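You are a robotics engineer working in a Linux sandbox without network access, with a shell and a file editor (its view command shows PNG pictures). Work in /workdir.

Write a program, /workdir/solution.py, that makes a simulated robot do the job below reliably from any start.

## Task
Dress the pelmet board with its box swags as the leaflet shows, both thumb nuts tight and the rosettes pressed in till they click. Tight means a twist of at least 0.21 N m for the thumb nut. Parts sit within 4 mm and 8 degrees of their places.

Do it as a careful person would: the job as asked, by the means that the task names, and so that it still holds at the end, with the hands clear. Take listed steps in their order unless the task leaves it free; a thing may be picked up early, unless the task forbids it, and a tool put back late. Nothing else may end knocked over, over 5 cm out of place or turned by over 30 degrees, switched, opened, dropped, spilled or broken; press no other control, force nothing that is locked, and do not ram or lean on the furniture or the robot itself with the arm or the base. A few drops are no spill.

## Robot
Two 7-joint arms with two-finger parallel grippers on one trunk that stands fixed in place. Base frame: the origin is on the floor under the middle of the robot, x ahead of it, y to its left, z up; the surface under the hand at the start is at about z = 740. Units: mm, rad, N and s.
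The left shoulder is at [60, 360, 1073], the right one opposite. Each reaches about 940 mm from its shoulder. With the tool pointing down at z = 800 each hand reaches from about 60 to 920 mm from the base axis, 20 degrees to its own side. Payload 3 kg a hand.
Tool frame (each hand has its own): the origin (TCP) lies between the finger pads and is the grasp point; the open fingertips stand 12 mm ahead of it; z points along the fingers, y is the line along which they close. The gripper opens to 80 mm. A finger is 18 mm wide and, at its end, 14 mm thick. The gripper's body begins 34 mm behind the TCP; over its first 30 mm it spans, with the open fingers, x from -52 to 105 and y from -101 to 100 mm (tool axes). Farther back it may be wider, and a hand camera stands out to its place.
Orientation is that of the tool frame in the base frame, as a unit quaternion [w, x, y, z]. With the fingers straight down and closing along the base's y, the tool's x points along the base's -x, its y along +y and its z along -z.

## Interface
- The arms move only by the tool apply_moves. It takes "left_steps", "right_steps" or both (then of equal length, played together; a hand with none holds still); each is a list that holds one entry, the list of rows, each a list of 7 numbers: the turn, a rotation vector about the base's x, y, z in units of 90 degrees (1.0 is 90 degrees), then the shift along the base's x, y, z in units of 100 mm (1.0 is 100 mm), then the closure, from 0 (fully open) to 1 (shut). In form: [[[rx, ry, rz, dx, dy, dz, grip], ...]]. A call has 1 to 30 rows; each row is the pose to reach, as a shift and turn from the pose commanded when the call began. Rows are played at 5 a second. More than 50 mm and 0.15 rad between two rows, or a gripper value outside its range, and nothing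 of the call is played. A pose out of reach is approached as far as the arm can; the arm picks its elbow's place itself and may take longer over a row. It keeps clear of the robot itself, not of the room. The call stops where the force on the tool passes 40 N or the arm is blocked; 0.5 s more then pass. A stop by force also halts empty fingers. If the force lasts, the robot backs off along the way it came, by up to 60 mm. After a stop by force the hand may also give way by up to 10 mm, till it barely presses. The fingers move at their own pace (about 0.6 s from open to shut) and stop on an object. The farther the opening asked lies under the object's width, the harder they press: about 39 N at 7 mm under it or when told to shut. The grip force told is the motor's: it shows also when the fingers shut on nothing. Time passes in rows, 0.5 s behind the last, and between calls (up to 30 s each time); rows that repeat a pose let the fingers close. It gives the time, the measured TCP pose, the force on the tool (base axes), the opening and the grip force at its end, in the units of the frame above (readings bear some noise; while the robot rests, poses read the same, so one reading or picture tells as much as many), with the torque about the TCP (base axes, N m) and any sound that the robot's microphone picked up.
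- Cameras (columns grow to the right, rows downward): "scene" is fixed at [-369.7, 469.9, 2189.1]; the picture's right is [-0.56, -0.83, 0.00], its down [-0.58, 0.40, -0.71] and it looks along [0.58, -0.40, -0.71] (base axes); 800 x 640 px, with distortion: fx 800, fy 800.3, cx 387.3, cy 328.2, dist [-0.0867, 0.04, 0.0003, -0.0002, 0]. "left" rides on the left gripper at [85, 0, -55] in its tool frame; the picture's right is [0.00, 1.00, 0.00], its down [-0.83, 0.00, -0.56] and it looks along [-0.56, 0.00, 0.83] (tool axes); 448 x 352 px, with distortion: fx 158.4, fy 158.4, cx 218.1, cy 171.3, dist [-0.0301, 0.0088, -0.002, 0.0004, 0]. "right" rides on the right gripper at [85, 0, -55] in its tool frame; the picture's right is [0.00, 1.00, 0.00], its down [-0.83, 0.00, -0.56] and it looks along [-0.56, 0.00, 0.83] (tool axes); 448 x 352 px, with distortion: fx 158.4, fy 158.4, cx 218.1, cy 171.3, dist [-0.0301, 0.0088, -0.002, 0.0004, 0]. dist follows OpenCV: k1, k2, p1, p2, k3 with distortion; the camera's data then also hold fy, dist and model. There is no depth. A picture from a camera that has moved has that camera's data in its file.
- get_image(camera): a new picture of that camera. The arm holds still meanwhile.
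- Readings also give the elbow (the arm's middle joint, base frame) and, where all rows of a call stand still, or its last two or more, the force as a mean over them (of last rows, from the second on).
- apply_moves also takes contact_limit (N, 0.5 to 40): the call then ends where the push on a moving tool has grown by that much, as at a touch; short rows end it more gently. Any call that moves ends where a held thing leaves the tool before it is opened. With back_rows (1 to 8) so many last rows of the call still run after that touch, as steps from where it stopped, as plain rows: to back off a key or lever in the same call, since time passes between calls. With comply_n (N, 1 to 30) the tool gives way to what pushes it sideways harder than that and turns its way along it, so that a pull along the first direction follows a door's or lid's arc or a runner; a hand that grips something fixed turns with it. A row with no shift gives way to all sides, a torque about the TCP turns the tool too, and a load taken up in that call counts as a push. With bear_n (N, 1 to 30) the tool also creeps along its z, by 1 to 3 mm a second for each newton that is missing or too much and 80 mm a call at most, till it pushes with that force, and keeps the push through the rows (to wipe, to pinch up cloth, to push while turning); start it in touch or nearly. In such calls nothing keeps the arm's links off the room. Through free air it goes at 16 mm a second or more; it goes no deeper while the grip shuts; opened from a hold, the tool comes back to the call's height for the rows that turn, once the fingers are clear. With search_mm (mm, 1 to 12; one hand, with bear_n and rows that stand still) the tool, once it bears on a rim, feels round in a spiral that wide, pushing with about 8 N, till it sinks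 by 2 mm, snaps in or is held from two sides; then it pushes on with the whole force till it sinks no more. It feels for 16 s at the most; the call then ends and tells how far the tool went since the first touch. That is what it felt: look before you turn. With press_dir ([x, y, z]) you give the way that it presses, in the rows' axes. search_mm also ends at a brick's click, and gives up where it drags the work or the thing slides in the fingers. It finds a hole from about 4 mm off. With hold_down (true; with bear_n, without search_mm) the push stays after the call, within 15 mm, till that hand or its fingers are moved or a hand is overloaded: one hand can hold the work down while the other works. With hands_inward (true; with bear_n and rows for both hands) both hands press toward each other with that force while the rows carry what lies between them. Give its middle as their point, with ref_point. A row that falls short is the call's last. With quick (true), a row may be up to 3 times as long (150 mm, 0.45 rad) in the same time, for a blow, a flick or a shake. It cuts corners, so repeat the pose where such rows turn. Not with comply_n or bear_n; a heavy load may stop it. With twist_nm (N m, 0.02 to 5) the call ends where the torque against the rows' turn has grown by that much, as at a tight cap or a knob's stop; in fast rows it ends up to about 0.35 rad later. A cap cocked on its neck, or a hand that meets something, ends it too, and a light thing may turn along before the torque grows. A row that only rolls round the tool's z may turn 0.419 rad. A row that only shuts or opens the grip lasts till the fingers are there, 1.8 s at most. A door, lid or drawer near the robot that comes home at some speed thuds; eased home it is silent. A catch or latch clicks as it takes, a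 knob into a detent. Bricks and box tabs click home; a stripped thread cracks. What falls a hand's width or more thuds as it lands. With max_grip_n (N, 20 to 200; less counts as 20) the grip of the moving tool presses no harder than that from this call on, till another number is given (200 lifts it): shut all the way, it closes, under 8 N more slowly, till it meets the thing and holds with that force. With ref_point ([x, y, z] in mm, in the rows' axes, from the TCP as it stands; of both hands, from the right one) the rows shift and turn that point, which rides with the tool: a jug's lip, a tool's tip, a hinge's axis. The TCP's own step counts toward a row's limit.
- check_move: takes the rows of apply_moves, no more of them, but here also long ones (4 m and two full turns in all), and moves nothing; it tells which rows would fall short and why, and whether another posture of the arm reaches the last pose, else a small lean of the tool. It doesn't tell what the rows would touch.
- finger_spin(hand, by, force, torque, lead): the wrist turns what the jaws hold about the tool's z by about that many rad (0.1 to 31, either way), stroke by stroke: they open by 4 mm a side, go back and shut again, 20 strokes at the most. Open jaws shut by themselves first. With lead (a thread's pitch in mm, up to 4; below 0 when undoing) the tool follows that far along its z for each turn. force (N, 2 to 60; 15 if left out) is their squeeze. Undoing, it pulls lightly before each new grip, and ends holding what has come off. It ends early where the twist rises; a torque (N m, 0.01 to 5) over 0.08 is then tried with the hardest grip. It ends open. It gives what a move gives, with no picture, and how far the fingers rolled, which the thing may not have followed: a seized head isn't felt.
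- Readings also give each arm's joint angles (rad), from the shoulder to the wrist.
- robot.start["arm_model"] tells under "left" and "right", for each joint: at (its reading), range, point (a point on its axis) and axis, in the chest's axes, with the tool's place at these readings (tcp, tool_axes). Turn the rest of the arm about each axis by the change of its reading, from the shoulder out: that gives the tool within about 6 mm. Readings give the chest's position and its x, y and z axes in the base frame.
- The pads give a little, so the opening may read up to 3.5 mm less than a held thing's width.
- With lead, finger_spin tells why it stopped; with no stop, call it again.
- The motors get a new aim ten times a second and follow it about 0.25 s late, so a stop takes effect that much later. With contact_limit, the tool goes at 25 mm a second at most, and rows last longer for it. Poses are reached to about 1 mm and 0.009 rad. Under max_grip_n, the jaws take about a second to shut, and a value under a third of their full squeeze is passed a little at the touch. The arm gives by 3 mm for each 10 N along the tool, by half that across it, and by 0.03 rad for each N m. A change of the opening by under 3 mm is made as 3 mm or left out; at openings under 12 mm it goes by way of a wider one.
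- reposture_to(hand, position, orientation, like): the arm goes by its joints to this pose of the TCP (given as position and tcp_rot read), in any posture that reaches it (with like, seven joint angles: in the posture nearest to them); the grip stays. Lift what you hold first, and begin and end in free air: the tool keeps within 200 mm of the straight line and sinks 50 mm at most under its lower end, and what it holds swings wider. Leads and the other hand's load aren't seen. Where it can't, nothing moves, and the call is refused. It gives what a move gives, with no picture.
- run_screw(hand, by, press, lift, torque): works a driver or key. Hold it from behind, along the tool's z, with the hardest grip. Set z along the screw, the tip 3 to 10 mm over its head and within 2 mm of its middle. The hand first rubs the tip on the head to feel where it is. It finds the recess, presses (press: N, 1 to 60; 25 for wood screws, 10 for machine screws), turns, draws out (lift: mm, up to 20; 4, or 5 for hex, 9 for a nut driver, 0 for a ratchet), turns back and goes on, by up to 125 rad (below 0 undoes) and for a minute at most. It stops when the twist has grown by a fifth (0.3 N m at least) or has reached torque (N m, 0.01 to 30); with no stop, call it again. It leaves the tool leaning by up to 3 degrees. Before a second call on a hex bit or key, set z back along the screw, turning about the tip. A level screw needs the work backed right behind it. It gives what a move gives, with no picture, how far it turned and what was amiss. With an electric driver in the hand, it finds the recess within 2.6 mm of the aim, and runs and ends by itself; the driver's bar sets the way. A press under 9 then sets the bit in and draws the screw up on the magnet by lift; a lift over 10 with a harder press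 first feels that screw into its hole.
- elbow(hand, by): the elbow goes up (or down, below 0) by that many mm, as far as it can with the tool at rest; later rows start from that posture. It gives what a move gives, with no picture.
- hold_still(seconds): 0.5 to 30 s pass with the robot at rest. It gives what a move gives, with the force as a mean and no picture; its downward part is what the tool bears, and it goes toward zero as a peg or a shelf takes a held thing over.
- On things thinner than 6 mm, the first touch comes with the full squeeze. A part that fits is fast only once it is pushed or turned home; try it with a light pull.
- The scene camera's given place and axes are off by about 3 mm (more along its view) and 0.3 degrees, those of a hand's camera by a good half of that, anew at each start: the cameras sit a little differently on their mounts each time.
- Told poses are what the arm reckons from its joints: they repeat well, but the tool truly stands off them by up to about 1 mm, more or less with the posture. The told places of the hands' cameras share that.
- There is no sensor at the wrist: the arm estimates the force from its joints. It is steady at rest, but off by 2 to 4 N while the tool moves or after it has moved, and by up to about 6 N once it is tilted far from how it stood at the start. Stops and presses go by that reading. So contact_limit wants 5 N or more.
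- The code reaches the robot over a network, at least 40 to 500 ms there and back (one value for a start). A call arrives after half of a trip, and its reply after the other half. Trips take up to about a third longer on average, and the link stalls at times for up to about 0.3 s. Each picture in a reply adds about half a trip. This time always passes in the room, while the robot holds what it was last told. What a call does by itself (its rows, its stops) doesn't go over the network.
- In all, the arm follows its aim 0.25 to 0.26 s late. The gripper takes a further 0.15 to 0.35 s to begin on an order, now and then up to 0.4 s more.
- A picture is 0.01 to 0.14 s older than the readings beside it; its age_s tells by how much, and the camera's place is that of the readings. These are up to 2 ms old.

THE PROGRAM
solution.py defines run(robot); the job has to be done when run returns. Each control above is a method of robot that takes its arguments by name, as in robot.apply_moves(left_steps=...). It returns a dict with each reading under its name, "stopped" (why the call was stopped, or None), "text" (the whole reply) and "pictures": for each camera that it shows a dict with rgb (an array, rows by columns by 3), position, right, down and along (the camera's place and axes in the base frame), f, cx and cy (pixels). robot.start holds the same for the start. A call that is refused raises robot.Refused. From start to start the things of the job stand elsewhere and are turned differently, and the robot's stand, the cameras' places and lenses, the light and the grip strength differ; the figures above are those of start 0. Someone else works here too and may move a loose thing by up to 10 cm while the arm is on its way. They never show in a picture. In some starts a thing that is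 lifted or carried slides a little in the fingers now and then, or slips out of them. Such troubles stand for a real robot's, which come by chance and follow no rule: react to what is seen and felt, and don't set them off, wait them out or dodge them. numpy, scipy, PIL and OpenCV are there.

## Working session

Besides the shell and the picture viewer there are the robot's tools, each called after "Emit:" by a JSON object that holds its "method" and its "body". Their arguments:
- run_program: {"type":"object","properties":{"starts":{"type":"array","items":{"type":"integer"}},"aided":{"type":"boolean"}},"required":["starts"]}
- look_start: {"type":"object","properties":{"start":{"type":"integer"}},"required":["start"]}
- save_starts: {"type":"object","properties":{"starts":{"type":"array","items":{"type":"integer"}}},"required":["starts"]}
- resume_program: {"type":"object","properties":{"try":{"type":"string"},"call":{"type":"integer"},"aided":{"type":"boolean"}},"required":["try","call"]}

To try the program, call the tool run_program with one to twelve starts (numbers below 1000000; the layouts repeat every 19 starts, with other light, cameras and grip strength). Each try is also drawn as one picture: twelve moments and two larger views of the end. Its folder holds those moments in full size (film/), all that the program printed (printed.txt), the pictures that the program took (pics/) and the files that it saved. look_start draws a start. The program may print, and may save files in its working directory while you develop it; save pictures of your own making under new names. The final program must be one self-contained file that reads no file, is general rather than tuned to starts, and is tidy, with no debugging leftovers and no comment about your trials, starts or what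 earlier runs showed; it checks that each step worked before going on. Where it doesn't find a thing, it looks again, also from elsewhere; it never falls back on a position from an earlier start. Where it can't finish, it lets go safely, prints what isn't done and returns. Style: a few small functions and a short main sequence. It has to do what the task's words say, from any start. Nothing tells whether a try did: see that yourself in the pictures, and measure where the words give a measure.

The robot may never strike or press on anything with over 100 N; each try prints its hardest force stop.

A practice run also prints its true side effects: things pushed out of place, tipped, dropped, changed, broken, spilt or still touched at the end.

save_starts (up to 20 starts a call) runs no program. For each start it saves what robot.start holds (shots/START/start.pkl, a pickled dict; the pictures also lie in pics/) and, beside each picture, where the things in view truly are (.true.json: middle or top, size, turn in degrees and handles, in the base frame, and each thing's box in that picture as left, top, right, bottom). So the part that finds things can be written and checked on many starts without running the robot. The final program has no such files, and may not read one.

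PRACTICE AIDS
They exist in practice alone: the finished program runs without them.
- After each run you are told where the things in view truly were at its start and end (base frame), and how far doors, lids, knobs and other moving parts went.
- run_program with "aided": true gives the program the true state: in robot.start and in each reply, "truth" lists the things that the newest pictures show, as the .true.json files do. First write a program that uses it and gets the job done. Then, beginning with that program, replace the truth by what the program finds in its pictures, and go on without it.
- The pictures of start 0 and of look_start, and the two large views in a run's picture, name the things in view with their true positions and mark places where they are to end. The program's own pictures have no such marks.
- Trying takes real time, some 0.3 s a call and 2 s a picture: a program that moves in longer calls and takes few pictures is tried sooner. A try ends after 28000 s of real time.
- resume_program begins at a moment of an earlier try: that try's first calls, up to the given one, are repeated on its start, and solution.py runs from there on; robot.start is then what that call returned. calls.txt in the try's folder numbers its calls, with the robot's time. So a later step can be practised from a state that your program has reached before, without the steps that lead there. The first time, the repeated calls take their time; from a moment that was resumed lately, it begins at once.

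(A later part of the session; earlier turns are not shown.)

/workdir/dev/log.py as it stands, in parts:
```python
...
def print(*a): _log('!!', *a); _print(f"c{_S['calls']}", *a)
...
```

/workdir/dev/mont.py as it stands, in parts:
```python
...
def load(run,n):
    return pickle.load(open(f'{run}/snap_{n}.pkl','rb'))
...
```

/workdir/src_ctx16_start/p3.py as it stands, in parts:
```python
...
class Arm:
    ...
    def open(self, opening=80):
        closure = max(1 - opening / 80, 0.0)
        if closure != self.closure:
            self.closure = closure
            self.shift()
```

```bash
cd /workdir && cat src/p2.py src/p2b.py src/p2c.py; cat dev/t34.py; cat dev/pt.py; cat dev/drop.py dev/x29.py dev/x31.py dev/x32.py dev/log.py
```

```text
# ---------------------------------------------------------------- vision

# Mixes of red, green and blue that bring a colour out, and the range of tint that tells it from the rest.
COLOURS = {'red': (1, -1.3, 0), 'lit red': (1, -0.9, 0), 'gold': (0, 1, -1.3), 'lit gold': (0, 1, -0.8),
           'gilt': (-0.8, 1.6, -0.8), 'brown': (1, 0, -1.6), 'dark': (-0.3, -0.4, -0.3)}
TINTS = {'red': (0.05, 0.25), 'gold': (0, 0.12), 'gilt': (0.01, 0.06), 'brown': (-0.15, 0.1)}
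LAST_ROW = 288    # the gripper's body hides the rows below

# How far a guess may be off: x, y, z in mm, then about x, y, z in degrees.
LYING = 4, 4, 1, 0.05, 0.05, 3
FIXED = 2, 2, 1, 0.05, 0.05, 0.1
SHIFTED = 3, 3, 3, 0.01, 0.01, 0.01
SHAKY = 2, 2, 1, 2, 2, 4
SEATED = 1, 1, 3, 0.5, 0.5, 1
HELD = 2, 0.4, 1, 0.5, 2, 0.7
FIRM = 0.05, 0.2, 0.05, 0.2, 0.05, 0.5

Fit = namedtuple('Fit', 'pose shares')


def camera_pose(picture):
    return framed(picture['position'], [picture['right'], picture['down'], picture['along']])


class View:
    """A picture of a hand camera, balanced on the white body of the gripper."""

    def __init__(self, picture, eye_shift=(0, 0, 0), in_front=()):
        self.to_camera, self.in_front = inv(pose(*eye_shift) @ camera_pose(picture)), list(in_front)
        self.focal = np.array([picture['f'], picture['fy']])
        self.centre = np.array([picture['cx'], picture['cy']])
        self.dist = picture['dist']
        rgb = np.asarray(picture['rgb'], np.float32)
        white = rgb[310:345, 100:350].mean((0, 1))
        self.rgb = cv2.GaussianBlur(rgb / white * white.mean() / np.median(rgb[:LAST_ROW]), (0, 0), 0.6)

    def project(self, points):
        c = carry(self.to_camera, points)
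        x, y = np.moveaxis(c[..., :2] / np.maximum(c[..., 2:], 1), -1, 0).clip(-2, 2)
        k1, k2, p1, p2, k3 = self.dist
        r = x * x + y * y
        bend = 1 + r * (k1 + r * (k2 + r * k3))
        return np.stack([x * bend + 2 * p1 * x * y + p2 * (r + 2 * x * x),
                         y * bend + 2 * p2 * x * y + p1 * (r + 2 * y * y)], -1) * self.focal + self.centre

    def inside(self, pixels):
        return ((pixels > 2) & (pixels < (self.rgb.shape[1] - 3, LAST_ROW))).all(-1)

    def sample(self, pixels):
        return cv2.remap(self.rgb, pixels.astype(np.float32), None, cv2.INTER_LINEAR)

    def tint(self, points, colour):
        pixels = self.project(points)
        return tint(self.sample(pixels), colour) * self.inside(pixels)


def tint(rgb, colour):
    """How much each pixel shows a colour, from 0 to 1, whatever the brightness."""
    return np.interp(rgb @ COLOURS[colour] / (rgb.sum(-1) + 0.1), TINTS[colour], (0, 1))


def silhouette(view, outline, T):
    """Points along the outline's rim as the view sees it, with their outward normals in the picture."""
    pixels = view.project(carry(T, outline.points))
    hull = cv2.convexHull(pixels.astype(np.float32), returnPoints=False)[:, 0]
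    rim = []
    for a, b in zip(hull, np.roll(hull, -1)):
        count = int(np.clip(norm(pixels[b] - pixels[a]) / 4, 1, 40))
        share = (np.arange(count)[:, None] + 0.5) / count
        start, way = outline.points[a], outline.points[b] - outline.points[a]
        rim.append(np.c_[start + share * way, np.tile(way / (norm(way) + 1e-9), (count, 1))])
    points, ways = np.hsplit(np.vstack(rim), 2)
    along = view.project(carry(T, points + ways / 10)) - view.project(carry(T, points))
    normals = along[:, ::-1] * (1, -1) / (norm(along, axis=1)[:, None] + 1e-9)
    return points, normals


def edges(view, outline, T, span):
    """Rim points, normals, and offset and contrast of the best colour edge within span pixels of each."""
    points, normals = silhouette(view, outline, T)
    pixels = view.project(carry(T, points))
    offsets = np.arange(-span - 1, span + 1.1, 0.25)
    profile = view.sample(pixels[:, None] + normals[:, None] * offsets[:, None]) @ COLOURS[outline.colour]
    drop, offsets = outline.sign * (profile[:, :-8] - profile[:, 8:]), offsets[4:-4]
    best = (drop * (1 - 0.3 * (offsets / span) ** 2)).argmax(1)
    contrast = drop[np.arange(len(best)), best] * (best > 0) * (best < len(offsets) - 1)
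    crest = np.maximum(drop - 0.7 * contrast[:, None], 0) * (abs(offsets - offsets[best, None]) < 1.6)
    seen = view.inside(pixels)
    return points[seen], normals[seen], (crest @ offsets / (crest.sum(1) + 1e-9))[seen], contrast[seen]


def fit(view, shape, guess, slack):
    """Fits a shape to the colour edges; slack is how far the guess may be off (mm, degrees, own axes).

    Returns the pose and, for each outline, the share of its rim that lies on an edge.
    """
    step, prior = np.zeros(6), np.diag(1 / np.square(slack))
    for span in (7, 7, 5, 4, 3, 2.5, 2.5, 2.5):
        T = guess @ twist(step)
        nudged = [guess @ twist(step + nudge) for nudge in np.eye(6) / 10]
        matrix, vector, shares = prior.copy(), -prior @ step, []
        for outline in shape:
            points, normals, offset, contrast = edges(view, outline, T, span)
            pixels = view.project(carry(T, points))
            slope = 10 * np.array([((view.project(carry(N, points)) - pixels) * normals).sum(1) for N in nudged])
            weight = np.clip(contrast / 0.04 - 0.5, 0, 1) / (1 + (4 * offset / span) ** 2) ** 2
            matrix += slope * weight @ slope.T
            vector += slope * weight @ offset
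            shares.append(np.sum((contrast > 0.03) & (abs(offset) < 1)) / max(len(points), 10))
        step += np.linalg.solve(matrix, vector)
    return Fit(guess @ twist(step), np.array(shares))


def stencil(shape, yaw, half, cell):
    """A plan of the shape that is positive just inside its rims and negative just outside."""
    plan = np.zeros((2 * half + 1, 2 * half + 1), np.uint8)
    for outline in shape:
        corners = np.int32(16 * (carry(pose(yaw=yaw), outline.points)[:, 1::-1] / cell + half))
        cv2.fillConvexPoly(plan, cv2.convexHull(corners), 255 * (outline.sign > 0), cv2.LINE_AA, 4)
    return np.float32(plan) - cv2.GaussianBlur(np.float32(plan), (0, 0), 2.5)


def search(view, shape, frame, xs, ys, yaws, cell=2.0):
    """Fits of a shape that lies level in an area of the frame's plane, the best first."""
    half = int(max(norm(outline.points[:, :2], axis=1).max() for outline in shape) / cell) + 8
    axes = [np.arange(min(ends) - half * cell, max(ends) + half * cell, cell) for ends in (xs, ys)]
    grid = np.stack(np.meshgrid(*axes, [0.0], indexing='ij'), -1)[:, :, 0]
    tint = np.float32(view.tint(carry(frame, grid), shape[0].colour))
    scores = np.array([cv2.matchTemplate(tint, stencil(shape, yaw, half, cell), cv2.TM_CCORR) for yaw in yaws])
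    grid, best, fits = grid[half:-half, half:-half], scores.max(0), []
    for _ in range(5):
        i, k = np.unravel_index(best.argmax(), best.shape)
        guess = frame @ pose(*grid[i, k], yaw=yaws[scores[:, i, k].argmax()])
        found = fit(view, shape, guess, LYING)
        if all(distance(found.pose, other.pose) > 20 for other in fits):
            fits.append(found)
        best[norm(grid - grid[i, k], axis=-1) < 22] = -np.inf
    return sorted(fits, key=lambda found: -found.shares.mean())


def blot(canvas, pixels, value=1):
    cv2.fillConvexPoly(canvas, cv2.convexHull(np.int32(16 * pixels)), value, shift=4)


def covered(view, solids):
    canvas = np.zeros(view.rgb.shape[:2], np.uint8)
    canvas[LAST_ROW:] = 1
    for solid in solids:
        blot(canvas, view.project(np.linspace(solid, solid[:, None], 9).reshape(-1, 3)))
    return cv2.dilate(canvas, np.ones((5, 5))) > 0


def clues(view, kind, known, screens):
    """For each pixel, from -1 to 1, whether it shows a part's colour and whether a lining.

    Known solids explain their own pixels, and screens may hide the part.
    """
    brass = tint(view.rgb, 'gold') * tint(view.rgb, 'gilt')
    coloured = np.minimum(2 * (tint(view.rgb, 'red') if kind.shape[0].colour == 'red' else brass), 1)
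    cream = np.interp(view.rgb @ (0.5, 0.5, -1) / (view.rgb.sum(-1) + 0.1), (-0.005, 0.012, 0.04, 0.06), (-1, 1, 1, 0))
    lining, explained = cream / 2 - coloured, covered(view, known)
    both = np.float32([(2 * coloured - 1) * ~explained, lining * (~explained | (lining > 0))])
    return np.where(covered(view, screens) & (both < 0), both / 8, both) * ~covered(view, view.in_front)


def tally(view, clue, kind, poses):
    """For each pose of a part, the sum of the clues under it and the most that they could give.

    Nearness gains nothing, and a lining counts only beside the part's colour.
    """
    drape = kind.body[0] if kind.cloth is None else kind.cloth
    lining = drape[drape[:, 0] > drape[:, 0].max() - 0.1]
    fronts, backs, *others = [view.project(carry(poses, solid)) for solid in (drape, lining, *kind.body[1:])]
    sums = []
    for index, eye in enumerate(inv(view.to_camera @ poses)[:, :3, 3]):
        canvas, layers = np.zeros(clue.shape[1:], np.uint8), [(pixels, 1) for pixels in (fronts, *others)]
        if kind.cloth is not None and eye[0] > lining[0, 0]:
            layers.insert(2 if eye[2] < lining[:, 2].max() else 1, (backs, 2))
        for pixels, value in layers:
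            blot(canvas, pixels[index], value)
        x, y, width, height = cv2.boundingRect(canvas)
        area = np.s_[y:y + height, x:x + width]
        front, back = clue[0][area][canvas[area] == 1], clue[1][area][canvas[area] == 2]
        lined = min(back.sum(), 4 * front.clip(0).sum())
        sums.append((front.sum() + lined, abs(front).sum() + abs(back).sum()))
    away = norm(carry(view.to_camera @ poses, [middle(kind)]), axis=-1)
    return np.array(sums) * np.minimum(away / 350, 1) ** 2


def middle(kind):
    corners = np.vstack(kind.body)
    return (corners.min(0) + corners.max(0)) / 2


def jolt(poses, centre, spread, random):
    """The poses, each shifted and turned at random about a point of its own."""
    steps = np.tile(np.eye(4), (len(poses), 1, 1))
    size = spread * random.uniform(0.2, 1, (len(poses), 1))
    steps[:, :3, :3] = Rotation.from_rotvec(size * random.normal(size=(len(poses), 3)), degrees=True).as_matrix()
    steps[:, :3, 3] = centre - steps[:, :3, :3] @ centre + 0.7 * size * random.normal(size=(len(poses), 3))
    return poses @ steps


def turns(kind, part):
    """The pose turned step by step about the axes of each of the part's solids."""
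    return np.array([part @ pose(*solid.mean(0)) @ twist((0, 0, 0, *angle * axis)) @ pose(*-solid.mean(0))
                     for solid in kind.body for axis in np.eye(3) for angle in range(0, 360, 30)])


def match(sights, kind, poses, ground=(), spread=30):
    """Improves guesses at the pose of a part that may rest on some solids. Returns the best and its fit, up to 1."""
    def score(poses, size):
        astray = (abs(clearance(kind.body, poses, ground)) - 3).clip(0) if ground else 0
        sums, most = sum(tally(view, clue, kind, poses) for view, clue in sights).T
        return sums - most * astray / (12 + size), most

    random, scores = np.random.default_rng(), score(poses, spread)[0]
    sizes = np.r_[np.geomspace(spread, spread / 5, 14), np.geomspace(spread / 2, 1.5, 22)]
    for kept, size in zip(np.geomspace(min(len(poses), 300), 2, len(sizes)).astype(int), sizes):
        best = np.argsort(-scores)[:kept]
        trials = jolt(np.repeat(poses[best], max(400 // kept, 8), 0), middle(kind), size, random).reshape(kept, -1, 4, 4)
        trials[:, 0] = poses[best]
        scores = score(trials.reshape(-1, 4, 4), size)[0].reshape(kept, -1)
        poses, scores = trials[np.arange(kept), scores.argmax(1)], scores.max(1)
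    best = poses[scores.argmax()]
    return best, scores.max() / (score(best[None], 0)[1][0] + 100)


def recheck(kind, part, sights, plane):
    """The pose of a part that may have slid a little in the xy plane of a frame; the last sight is from close by."""
    def posed(steps):
        return plane @ np.array([twist(step * (6, 6, 1, 2, 2, 6)) for step in steps]) @ inv(plane) @ part

    random, step = np.random.default_rng(), np.zeros(6)
    weights = [1 / (tally(view, clue, kind, part[None])[0, 1] + 100) / len(sights) for view, clue in sights]
    for size in np.geomspace(1.5, 0.1, 10):
        steps = np.r_[[step], step + size * random.normal(size=(80, 6))]
        fits = sum(weight * tally(view, clue, kind, posed(steps))[:, 0] for weight, (view, clue) in zip(weights, sights))
        step = steps[(fits - 0.008 * np.square(steps).sum(1)).argmax()]
    view, (coloured, _) = sights[-1]
    seen, most = tally(view, np.array([coloured, 0 * coloured]), kind, posed([step]))[0]
    if seen < -most / 2:
        raise Trouble(f'the {kind.name} is not where it was')
    return posed([step])[0]


def guesses(sights, kind, spots, count=32000):
    """Poses of a part, many of them flat on the table, with some point of it on a spot that shows its colour well."""
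    random = np.random.default_rng()
    votes = sum(map_coordinates(cv2.dilate(clue[0], np.ones((3, 3))), view.project(spots).T[::-1], order=0) for view, clue in sights)
    spots = spots[np.argsort(-votes)[np.geomspace(8, 300, count).astype(int) - 8]]
    ups = random.normal(size=(count, 3))
    ups[::2] = -random.choice(ConvexHull(np.vstack(kind.body)).equations[:, :3], count // 2)
    aheads = np.cross(ups, random.normal(size=(count, 3)))
    axes = np.stack([aheads, np.cross(ups, aheads), ups], 1)
    poses = np.tile(np.eye(4), (count, 1, 1))
    poses[:, :3, :3] = axes / norm(axes, axis=2, keepdims=True)
    anchors = random.choice(np.vstack([np.linspace(solid.mean(0), solid, 4, endpoint=False).reshape(-1, 3) for solid in kind.body]), count)
    poses[:, :3, 3] = spots - carry(poses, anchors[:, None])[:, 0]
    over_table = carry(poses, np.vstack(kind.body))[..., 2].min(1) - LEDGE_Z - TABLE_Z
    return poses[np.argsort(np.maximum(over_table, -4 * over_table) * random.uniform(size=count))[:count // 4]]
from pt import *
for r in ('070_start231','066_start15'):
    b=plans_of(r)[0][0]
    for side in SIDES:
        kind=TAILS[side]; part=b.board@pose(10.4,310*side,-8.3); seat=b.board@pose(0,202*side,11)
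        Arm.park=lambda s:None
        g=b.choose(plate_grips(b,kind),part,seat); obs=b.obstacles([(SWAG,b.board@pose(0,114*s,11)) for s in SIDES]+[(BELL,b.board@pose(0,0,11))])+[carry(part,s) for s in kind.rack]
        g.arm.model=dict(g.arm.model); g.arm.model['range']=np.array(g.arm.model['range'])+(-0.4,0.4)
        for a in (0,35,45):
            R=[raised(part,22),part@pose(-52,0,25,yaw=-a*side),seat@pose(-42,0,26,yaw=-a*side),seat@pose(-42,0,26)]; cl=[]
            for A,B_ in zip(R,R[1:]):
                sh,tu=gap(A@g.tool,B_@g.tool); W=[]
                for k in np.linspace(0.1,1,10):
                    T=(A@g.tool).copy(); T[:3,3]+=k*sh; T[:3,:3]=Rotation.from_rotvec(k*tu,degrees=True).as_matrix()@T[:3,:3]; W.append(T)
                W=np.array(W); cl.append((round(clearance(kind.body,W@inv(g.tool),obs).min()),round(clearance(fingers(50)+PALM,W,obs).min())))
            print(r[9:],side,g.arm.name,a,[np.round(g.arm.posture(T@g.tool) or [9]*7,2)[6] for T in R[1:3]],cl)
import sys,time,os; sys.path.insert(0,'/workdir/dev')
from ft import *
exec(''.join(open(f'/workdir/src/{n}.py').read() for n in ('p3','p4','p5','p6')))
class FakeRobot:
    def __init__(s,start): s.start=start
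def kind_of(name,body):
    for k in (SWAG,BELL,TAILS[1],TAILS[-1],STRIP,NUT,ROSETTE):
        if k.name==name and k.body[0].shape==body[0].shape and np.allclose(k.body[0],body[0],atol=8): return k
def plans_of(r):
    out=[]
    for name,body,part,goals,obstacles,board,start in pickle.load(open(rundir(r)+'/plans.pkl','rb')):
        b=Bench(FakeRobot(start)); b.board=board; arms={a.name:a for a in b.arms}
        out.append((b,kind_of(name,body),part,[Grip(arms[n],t,w) for n,t,w in goals],obstacles))
    return out
def wire(solids,board,cols,name='a',span=(-260,120,-250,250),sc=1.6):
    ims=[]
    x0,x1,y0,y1=span
    for proj,size in ((lambda p:np.c_[y1-p[:,1],x1-p[:,0]],(y1-y0,x1-x0)),(lambda p:np.c_[p[:,0]-x0,180-p[:,2]],(x1-x0,380))):
        im=np.full((int(size[1]*sc),int(size[0]*sc),3),255,np.uint8)
        for ss,c in zip(solids,cols):
            for s in ss:
                h=cv2.convexHull(np.int32(16*sc*proj(carry(inv(board),s)))); cv2.polylines(im,[h],True,c,1,cv2.LINE_AA,4)
        ims.append(im)
    return ims


# ================= drop injector (experiments only) =================
import zlib
_D = {'plan': {}, 'rng': None}
_LEN = {'swag': 380, 'bell': 530, 'tail': 250, 'cover strip': 370, 'thumb nut': 520, 'rosette': 480}
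_move = Arm.move
def _drop_move(self, goal, stride=40, **options):
    load = self.load
    if load is None or sys._getframe(1).f_code.co_name != 'carry' or sys._getframe(2).f_code.co_name in ('retrieve', 'clear_nuts'): return _move(self, goal, stride, **options)
    if not hasattr(load, 'left'):
        load.left = _D['rng'].uniform(*_D.get('range', (0.12, 1))) * _LEN[load.kind.name] if _D['plan'].pop(load.kind.name, 0) else 1e9
    d = distance(self.tool, goal)
    if d < load.left: load.left -= d; return _move(self, goal, stride, **options)
    shift, turn = gap(self.tool, goal); rows = int(max(d / 35, norm(turn) / 7)) + 1
    whole = np.r_[turn / 90, shift / 100]; at = int(load.left / d * rows); loose = 1 - min(load.grip.width + 14, 80) / 80
    path = [(whole * min(r, at + 2, rows) / rows).tolist() + [loose if r > at else 1.0] for r in range(1, at + 5)]
    self.call('apply_moves', **{self.name + '_steps': [path]})
    self.call('hold_still', seconds=1.5)
    _log('   DROP', load.kind.name, 'near', _loc(self.tool @ load.held)[:3].round(0), 'call', _S['calls'])
    self.closure = loose; self.open(0)
    raise Trouble('the held thing left the tool')
Arm.move = _drop_move
def _seed(robot): _D['rng'] = np.random.default_rng(zlib.crc32(np.asarray(robot.start['pictures']['right']['position']).tobytes()))
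def _run(robot, steps, names):
    _seed(robot); bench = Bench(robot)
    for number in steps:
        _, step, *a = STEPS[number]
        name = a[0].name if step is hang else {lay_strip: 'cover strip', set_nut: 'thumb nut', set_rosette: 'rosette'}.get(step)
        _D['plan'] = {name: 1} if name in names else {}; _D['kind'] = None
        if step in (tighten, press_rosette) and _D.get('failed') == number - 1: continue
        try: attempt(step, bench, *a)
        except (Trouble, Enough) as t:
            _print('GAVE UP', number, t); _D['kind'] = None; _D['failed'] = number
            if number < 8: break
    else: _print('ALL DONE')
_retrieve = retrieve
class Enough(Exception): pass
def retrieve(bench, kind, *a):
    _D['n'] = _D.get('n', 0) + 1 if _D.get('kind') is kind else 1
    _D['kind'] = kind
    if _D['n'] > 2: raise Enough('enough')
    return _retrieve(bench, kind, *a)

# ================= repeated drops of one part (experiments only) =================
def _again(bench, number, drops, seed, span=(0.05, 0.92)):
    _, step, *a = STEPS[number]; rng = _D['rng'] = np.random.default_rng(seed); st = {'left': drops, 'route': None}
    put_on = Load.put_on
    def patched(load, *b, **k):
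        if st['route'] is None: st['route'] = [T for T in load.route if bench.local(T)[2] > -175][load.kind.name != 'tail':]
        else:
            view = load.arm.look(); before = load.held
            try: load.measure(view)
            except Trouble as t: _log('!! MEASURE', t); raise
            _log('   HELD', _true(load.kind, load.arm.tool @ load.held), 'est', carry(inv(bench.board) @ load.arm.tool @ load.held, middle(load.kind))[0].round(0))
        if st['left'] == 0: return put_on(load, *b, **k)
        st['left'] -= 1; route = st['route']; legs = np.array([distance(p, q) for p, q in zip(route, route[1:])])
        at = rng.uniform(*span) * legs.sum(); first = np.searchsorted(legs.cumsum(), at)
        load.left = 1e9; load.carry(*route[first:][::-1]); load.left = at - legs[:first].sum(); load.carry(*route[first + 1:])
    Load.put_on = patched
    find = Bench.find
    def only_one(self, kind, lookouts, count=1):
        if kind is ROSETTE and st['route'] is not None: raise Lost('dropped')
        return find(self, kind, lookouts, count)
    Bench.find = only_one
    try:
        fails = 0
        while fails < 3:
            try: _D['n'] = 0; step(bench, *a); _print('PLACED after', drops - st['left'], 'drops'); return True
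            except Trouble as t:
                fails = 0 if 'left the tool' in str(t) else fails + 1 + ('out of reach' in str(t)) * 0.6 - ('drawn out' in str(t)) * 0.4
                print(t)
                for arm in bench.arms:
                    if arm.load:
                        with suppress(Trouble): arm.load.put_back(bench.board)
        _print('LOST after', drops - st['left'], 'drops')
    finally: Load.put_on = put_on; Bench.find = find

def _drops(robot, firsts, last, per=2, most=5):
    global print
    _seed(robot); rng = _D['rng']; first = rng.choice(firsts); bench = Bench(robot); print = lambda *a: _log('!!', *a)
    for number, (_, step, *a) in enumerate(STEPS[:last + 1]):
        if number < first or step in (tighten, press_rosette): attempt(step, bench, *a); continue
        _log('== AGAIN', STEPS[number][0]); _print(STEPS[number][0], end=': ')
        most -= per
        if not _again(bench, number, per, rng.integers(1000)) or most <= 0: break


def run(robot): _drops(robot, (2, 3, 4, 4), 4, 3, 6)


# ================= development logging (not part of the final program) =================
import pickle, sys
np.set_printoptions(suppress=True, precision=2, linewidth=200)
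_LOG = open('log.txt', 'w', buffering=1)
_print = print
def _log(*a): _print(*a, file=_LOG)
_S = {'n': 0, 'bench': None, 'calls': 0, 'truth': {}}
def _six(T): return np.r_[T[:3, 3], Rotation.from_matrix(T[:3, :3]).as_rotvec(degrees=True)]
def _loc(T):
    b = _S['bench']
    return _six(T if b is None or b.board is None else inv(b.board) @ T)
_call, _view, _fit, _attempt, _binit, _search = Arm.call, Arm.view, fit, attempt, Bench.__init__, search
def _Bench(self, robot):
    _binit(self, robot); _S['bench'] = self; _truth(self.arms[0], robot.start)
Bench.__init__ = _Bench
def call(self, control, **a):
    try: r = _call(self, control, **a); _S['calls'] += 1
    except self.robot.Refused as e: _log('!! refused', control, e); raise
    l = self.reply; who = sys._getframe(2).f_code.co_name
    q = l[self.name + '_joint angles']
    if q[3] > 3.0 or control == 'reposture_to' and sys._getframe(2).f_code.co_name == 'travel': _log(f"      q c{_S['calls']} {who}", np.array(q), _loc(self.tool)[:3])
    if r or l.get('heard') or control == 'finger_spin' or who in ('sink', 'open', 'bear', 'drag_out'):
        _log(f"  c{_S['calls']} t{l['clock']:.0f} {self.name[0]} {who}/{control[:6]}", _loc(self.tool @ DOWN), 'F', l[self.name + '_force'], 'o', self.opening, l.get('heard') or '', (r or '').replace('the force on the tool changed by as much as was asked', 'touch').replace('stopped in ', '').split(';')[0][:110], l.get('fingers rolled') or '')
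    return r
def _truth(self, l):
    for t in l.get('truth', []):
        old = _S['truth'].setdefault(t['name'], [])
        c = np.r_[t['centre'], t['yaw'], t['tilt']]
        if not any(norm(o[:3] - c[:3]) < 1.5 and abs(o[4] - c[4]) < 1.5 for o in old):
            old.append(c)
            if _S['calls'] > 1: _log('      TRUTH', t['name'], c, 'tool', self.tool[:3, 3])
Arm.call = call
def look(self):
    l = self.robot.get_image(camera=self.name); _S['calls'] += 1
    self.picture = l['pictures'][self.name]; old = self.tool
    self.tool = camera_pose(self.picture) @ self.mount
    if distance(old, self.tool) > 1.2: _log('      drift', _six(inv(old) @ self.tool))
    self.truth = l.get('truth'); _truth(self, l)
    return self.view()
Arm.look = look
def view(self):
    v = _view(self); _S['n'] += 1; v.n = _S['n']
    pickle.dump(dict(pic=self.picture, tool=self.tool, err=self.eye_error(), hand=self.name, opening=self.opening, board=_S['bench'].board, truth=getattr(self, 'truth', None)), open(f'v{v.n:03d}.pkl', 'wb'))
    return v
Arm.view = view
def fit(view, shape, guess, slack):
    f = _fit(view, shape, guess, slack); who = sys._getframe(1).f_code.co_name
    if who == '<listcomp>': who = 'measure'
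    if who == '<genexpr>': who = 'view' if shape is OPEN_PADS else 'onstud'
    if slack is FIRM: who = 'firm'
    if who not in ('search', 'view', 'is_a', 'firm'):
        _log(f"  c{_S['calls']} v{view.n} {who}", 'at', _loc(f.pose) if who not in ('measure', 'firm') else '', 'moved', _six(inv(guess) @ f.pose), f.shares)
        _S.setdefault('fits', []).append((view.n, who, [tuple(o) for o in shape], guess, slack, f.pose)); pickle.dump(_S['fits'], open('fits.pkl', 'wb'))
    return f
def search(view, shape, *a, **k):
    r = _search(view, shape, *a, **k)
    if sys._getframe(2).f_code.co_name != '<listcomp>': _log(f"  c{_S['calls']} v{view.n} search", ' | '.join(f'{_loc(f.pose)[[0, 1, 5]].round(1)} {f.shares.round(1)}' for f in r[:3]))
    return r
def attempt(step, bench, *a):
    _log('==', step.__name__, [getattr(x, 'name', x) for x in a[:2]], 'call', _S['calls'])
    r = _attempt(step, bench, *a)
    if step is survey: _log('   board', _six(bench.board), 'eye', [arm.eye_error() for arm in bench.arms])
    return r
def print(*a): _log('!!', *a); _print(f"c{_S['calls']}", *a)
_measure = Load.measure
def measure(self, view):
    _S.setdefault('held', []).append((view.n, self.kind.name, self.arm.name, self.held.copy(), self.arm.opening)); pickle.dump(_S['held'], open('held.pkl', 'wb'))
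    return _measure(self, view)
Load.measure = measure
import time
_find_fallen, _plan, _recheck, _match, _sight = find_fallen, plan, recheck, match, sight
def _desc(kind, T):
    L = inv(_S['bench'].board) @ T
    return f"centre {carry(L, middle(kind))[0].round(0)} up {L[2, :3].round(2)}"
def _true(kind, T):
    c = carry(T, middle(kind))[0]; ts = [t for arm in _S['bench'].arms for t in getattr(arm, 'truth', None) or [] if kind.name in t['name']]
    if not ts: return ''
    t = min(ts, key=lambda t: norm(t['centre'] - c))
    return f"TRUE {carry(inv(_S['bench'].board), t['centre'])[0].round(0)} tilt {t['tilt']} vs {np.degrees(np.arccos(T[2, 2])):.0f}"
def sight(view, kind, parts, *a):
    _S['parts'] = [(k.name, k.body, T) for k, T in parts]; return _sight(view, kind, parts, *a)
def match(sights, kind, poses, *a, **k):
    t = time.process_time(); T, q = _match(sights, kind, poses, *a, **k)
    _log(f"  c{_S['calls']} match v{[v.n for v, _ in sights]} q {q:.2f}", _desc(kind, T), _true(kind, T), ('moved %s' % _six(inv(poses[0]) @ T).round(1)) if len(poses) < 9 else '', f'{time.process_time() - t:.0f}s')
    _S.setdefault('matches', []).append(([v.n for v, _ in sights], kind.name, kind.body, None, T, poses[0], [np.int8(c[0] * 100) for _, c in sights], _S.get('parts'), [v.in_front for v, _ in sights])); pickle.dump(_S['matches'], open('matches.pkl', 'wb'))
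    return T, q
def recheck(kind, part, sights, plane):
    T = _recheck(kind, part, sights, plane)
    _log(f"  c{_S['calls']} match v{[v.n for v, _ in sights]} RE", _desc(kind, T), _true(kind, T), 'moved %s' % _six(inv(part) @ T).round(0))
    _S.setdefault('matches', []).append(([v.n for v, _ in sights], kind.name, kind.body, None, T, part, [np.int8(c[0] * 100) for _, c in sights], _S.get('parts'), [v.in_front for v, _ in sights])); pickle.dump(_S['matches'], open('matches.pkl', 'wb'))
    return T
def plan(bench, kind, part, goals, obstacles):
    t = time.process_time()
    _S.setdefault('plans', []).append((kind.name, kind.body, part, [(g.arm.name, g.tool, g.width) for g in goals], obstacles, bench.board, {k: bench.arms[0].robot.start[k] for k in bench.arms[0].robot.start if k != 'truth'})); pickle.dump(_S['plans'], open('plans.pkl', 'wb'))
    found = _plan(bench, kind, part, goals, obstacles)
    if not found: return _log('   PLAN none', f'{time.process_time() - t:.0f}s')
    chain, route = found
    _log('   PLAN', [(g.arm.name[0] + 'L' * g.loose, g.tool[:3, 3].round(0).tolist(), g.tool[:3, 2].round(1).tolist(), round(g.width)) for g in chain], 'down', (part @ chain[0].tool)[:3, 2].round(2), 'out', (_S['bench'].local(route[1]) - _S['bench'].local(part)).round(0), f'{time.process_time() - t:.0f}s')
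    return chain, route

_move0 = Arm.move
def _audit(self, goal, stride=40, **options):
    b = _S['bench']
    if b.board is not None and min(goal[2, 3], self.tool[2, 3]) < SAFE_Z + 20 and stride > 5 and 'contact_limit' not in options:
        sh, tu = gap(self.tool, goal); n = int(norm(sh) / 12) + 2; Ts = np.tile(self.tool, (n, 1, 1))
        for k, a in enumerate(np.linspace(0, 1, n)): Ts[k, :3, 3] += a * sh; Ts[k, :3, :3] = Rotation.from_rotvec(a * tu, degrees=True).as_matrix() @ self.tool[:3, :3]
        c = clearance(PALM, Ts, b.obstacles())
        if c.min() < 5: _log(f"   TIGHT c{_S['calls']} {sys._getframe(1).f_code.co_name}/{sys._getframe(2).f_code.co_name} {c.min():.0f} at", _loc(Ts[c.argmin()])[:3].round(0))
    return _move0(self, goal, stride, **options)
Arm.move = _audit
```

```bash
cd /workdir; grep -l drag_out src_ctx*/* dev/* 2>/dev/null; ls; ls runs 2>/dev/null | tail -5
```

```text
dev/log.py
dev
pics
runs
shots
solution.py
src
src_ctx10_start
src_ctx11_start
src_ctx12_start
src_ctx13_start
src_ctx14_start
src_ctx15_start
src_ctx16_start
src_ctx7_start
start0
view
074_start4
074_start5
074_start6
074_start7
074_start8
```

```bash
cd /workdir; cat dev/rb.sh dev/f.sh dev/sub.py; ls runs/074_start4 | grep -v '^v[0-9]'; ls dev
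```

```text
#!/bin/sh
for s in $2; do echo "--- $s"; awk '/AGAIN/{p=1} p' /workdir/runs/$1_start$s/log.txt | grep -E "DROP|match.*([0-9], [0-9]+, [0-9]+, [0-9]+, [0-9]+, [0-9]+\])|PLAN|!!|row [0-9]|HELD" | grep -vE "sink/|bear/|!! the held|!!  ?stopped" | sed -E 's/ TRUE.*//; s/ [0-9]+s$//; s/centre //; s/ call [0-9]+//; s/HELD.*/HELD/; s/DROP [a-z ]*near/DROP/; s/ *c[0-9]+ match v\[[0-9, ]*, ([0-9]+)\]/ v\1/; s/\[[-0-9., ]*\], \[[-0-9., ]*\], //g; s/ down.*//; s/ *c([0-9]+) t[0-9]+ (.) [a-z_\/]* \[ *([-0-9]+)[.0-9]* +([-0-9]+)[.0-9]* +([-0-9]+).*(row [0-9]+).*/ c\1 \2 STOP \3 \4 \5 \6/; s/had to be drawn out of a corner/out/; s/the (tail|swag|bell|rosette|cover strip) //' | /workdir/dev/f.sh 70 | tr -d "'," | head -${3:-24} | tr '\n' ';'; echo; done
#!/bin/sh
sed -E 's/ +/ /g; s/\.0([],])/\1/g; s/\[ /[/g; s/\. / /g; s/match v\[[0-9, ]*, ([0-9]+)\]/m v\1/; s/stopped in row//; s/the force on the tool (passed its limit|changed by as much as was asked)/FORCE/; s/\(the readings.*stop\)//' | cut -c1-${1:-170}
def _p(f): return '/workdir/' + (f if '.' in f else f'src/{f}.py')
def sub(f,a,b):
    f=_p(f); s=open(f).read(); assert s.count(a)==1,(f,a,s.count(a)); open(f,'w').write(s.replace(a,b))
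def between(f,a,b,new):
    f=_p(f); s=open(f).read(); assert s.count(a)==1,(f,a,s.count(a)); i=s.index(a); k=s.index(b,i) if b else len(s); open(f,'w').write(s[:i]+new+s[k:])
calls.txt
film
film.png
fits.pkl
log.txt
matches.pkl
pics
printed.txt
solution.py
b2.py
base.py
bias.py
build.sh
cal_body.py
drop.py
e1.py
e10.py
e11.py
e12.py
e13.py
e14.py
e15.py
e16.py
e17.py
e18.py
e2.py
e20.py
e3.py
e4.py
e5.py
e6.py
e7.py
e8.py
e9.py
f.sh
ft.py
ft1.py
geo.py
log.py
m1.py
m2.py
m3.py
m4.py
mkset.py
mont.py
mv.py
ortho.py
par.sh
pt.py
ra.sh
rb.sh
res.py
rl.sh
set1.pkl
show.py
sub.py
t1.py
t10.py
t11.py
t12.py
t13.py
t14.py
t15.py
t16.py
t17.py
t18.py
t19.py
t2.py
t20.py
t21.py
t22.py
t23.py
t24.py
t25.py
t25.sh
t26.py
t27.py
t28.py
t29.py
t3.py
t30.py
t31.py
t32.py
t33.py
t34.py
t35.py
t36.py
t37.py
t38.py
t39.py
t4.py
t40.py
t41.py
t42.py
t43.py
t44.py
t45.py
t46.py
t5.py
t6.py
t7.py
t8.py
t9.py
t_ros.py
unreach.pkl
vt.py
vt_old.py
x1.py
x2.py
x20.py
x21.py
x22.py
x23.py
x24.py
x25.py
x26.py
x27.py
x28.py
x29.py
x30.py
x31.py
x32.py
x33.py
```

```bash
cd /workdir && cat > dev/t47.py <<'E'
import json,glob,numpy as np
for n in range(19):
    t=json.load(open(glob.glob(f'/workdir/shots/{n}/pics/*scene.true.json')[0]))
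    t=t if isinstance(t,list) else t.get('things',t)
    out=[]
    for o in t:
        if 'strip' in o['name'] or 'nut' in o['name']:
            c=np.array(o.get('centre',o.get('middle')))[:2]
            if n==15:
                a=np.radians(45); c=np.array([[np.cos(a),-np.sin(a)],[np.sin(a),np.cos(a)]])@c
            out.append((o['name'][:5],(c-(736.9,-150.3)).round().tolist(),round(o['yaw']) if 'strip' in o['name'] else ''))
    print(n,out)
E
python3 dev/t47.py | tr -d "'"
```

```text
0 [(cover, [-90.0, -23.0], -90), (thumb, [-161.0, 1.0], ), (thumb, [-189.0, 59.0], )]
1 [(cover, [-72.0, 19.0], -95), (thumb, [-177.0, 99.0], ), (thumb, [-154.0, -4.0], )]
2 [(cover, [-87.0, -20.0], -90), (thumb, [-151.0, 8.0], ), (thumb, [-164.0, -59.0], )]
3 [(cover, [-80.0, 23.0], -90), (thumb, [-161.0, -9.0], ), (thumb, [-168.0, 48.0], )]
4 [(cover, [-70.0, 8.0], -99), (thumb, [-182.0, 86.0], ), (thumb, [-186.0, 10.0], )]
5 [(cover, [-96.0, -7.0], -87), (thumb, [-185.0, 50.0], ), (thumb, [-185.0, -23.0], )]
6 [(cover, [-58.0, -1.0], -88), (thumb, [-179.0, 27.0], ), (thumb, [-176.0, -83.0], )]
7 [(cover, [-87.0, 15.0], -86), (thumb, [-183.0, 98.0], ), (thumb, [-187.0, 10.0], )]
8 [(cover, [-92.0, -21.0], -91), (thumb, [-177.0, 29.0], ), (thumb, [-181.0, -39.0], )]
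9 [(cover, [-52.0, 3.0], -89), (thumb, [-139.0, 61.0], ), (thumb, [-120.0, -91.0], )]
10 [(cover, [-96.0, 8.0], -89), (thumb, [-191.0, 33.0], ), (thumb, [-160.0, -93.0], )]
11 [(cover, [-83.0, 0.0], -96), (thumb, [-188.0, 45.0], ), (thumb, [-191.0, -92.0], )]
12 [(cover, [-61.0, 9.0], -94), (thumb, [-182.0, 137.0], ), (thumb, [-187.0, -113.0], )]
13 [(cover, [-87.0, 18.0], -90), (thumb, [-175.0, 142.0], ), (thumb, [-179.0, -100.0], )]
14 [(cover, [-81.0, 13.0], -92), (thumb, [-187.0, 134.0], ), (thumb, [-178.0, -103.0], )]
15 [(cover, [-76.0, 6.0], -137), (thumb, [-168.0, 40.0], ), (thumb, [-171.0, -70.0], )]
16 [(cover, [-63.0, -19.0], -86), (thumb, [-189.0, 74.0], ), (thumb, [-174.0, -99.0], )]
17 [(cover, [-91.0, 9.0], -86), (thumb, [-194.0, 51.0], ), (thumb, [-189.0, -64.0], )]
18 [(cover, [-81.0, 0.0], -88), (thumb, [-171.0, 41.0], ), (thumb, [-191.0, -35.0], )]
```

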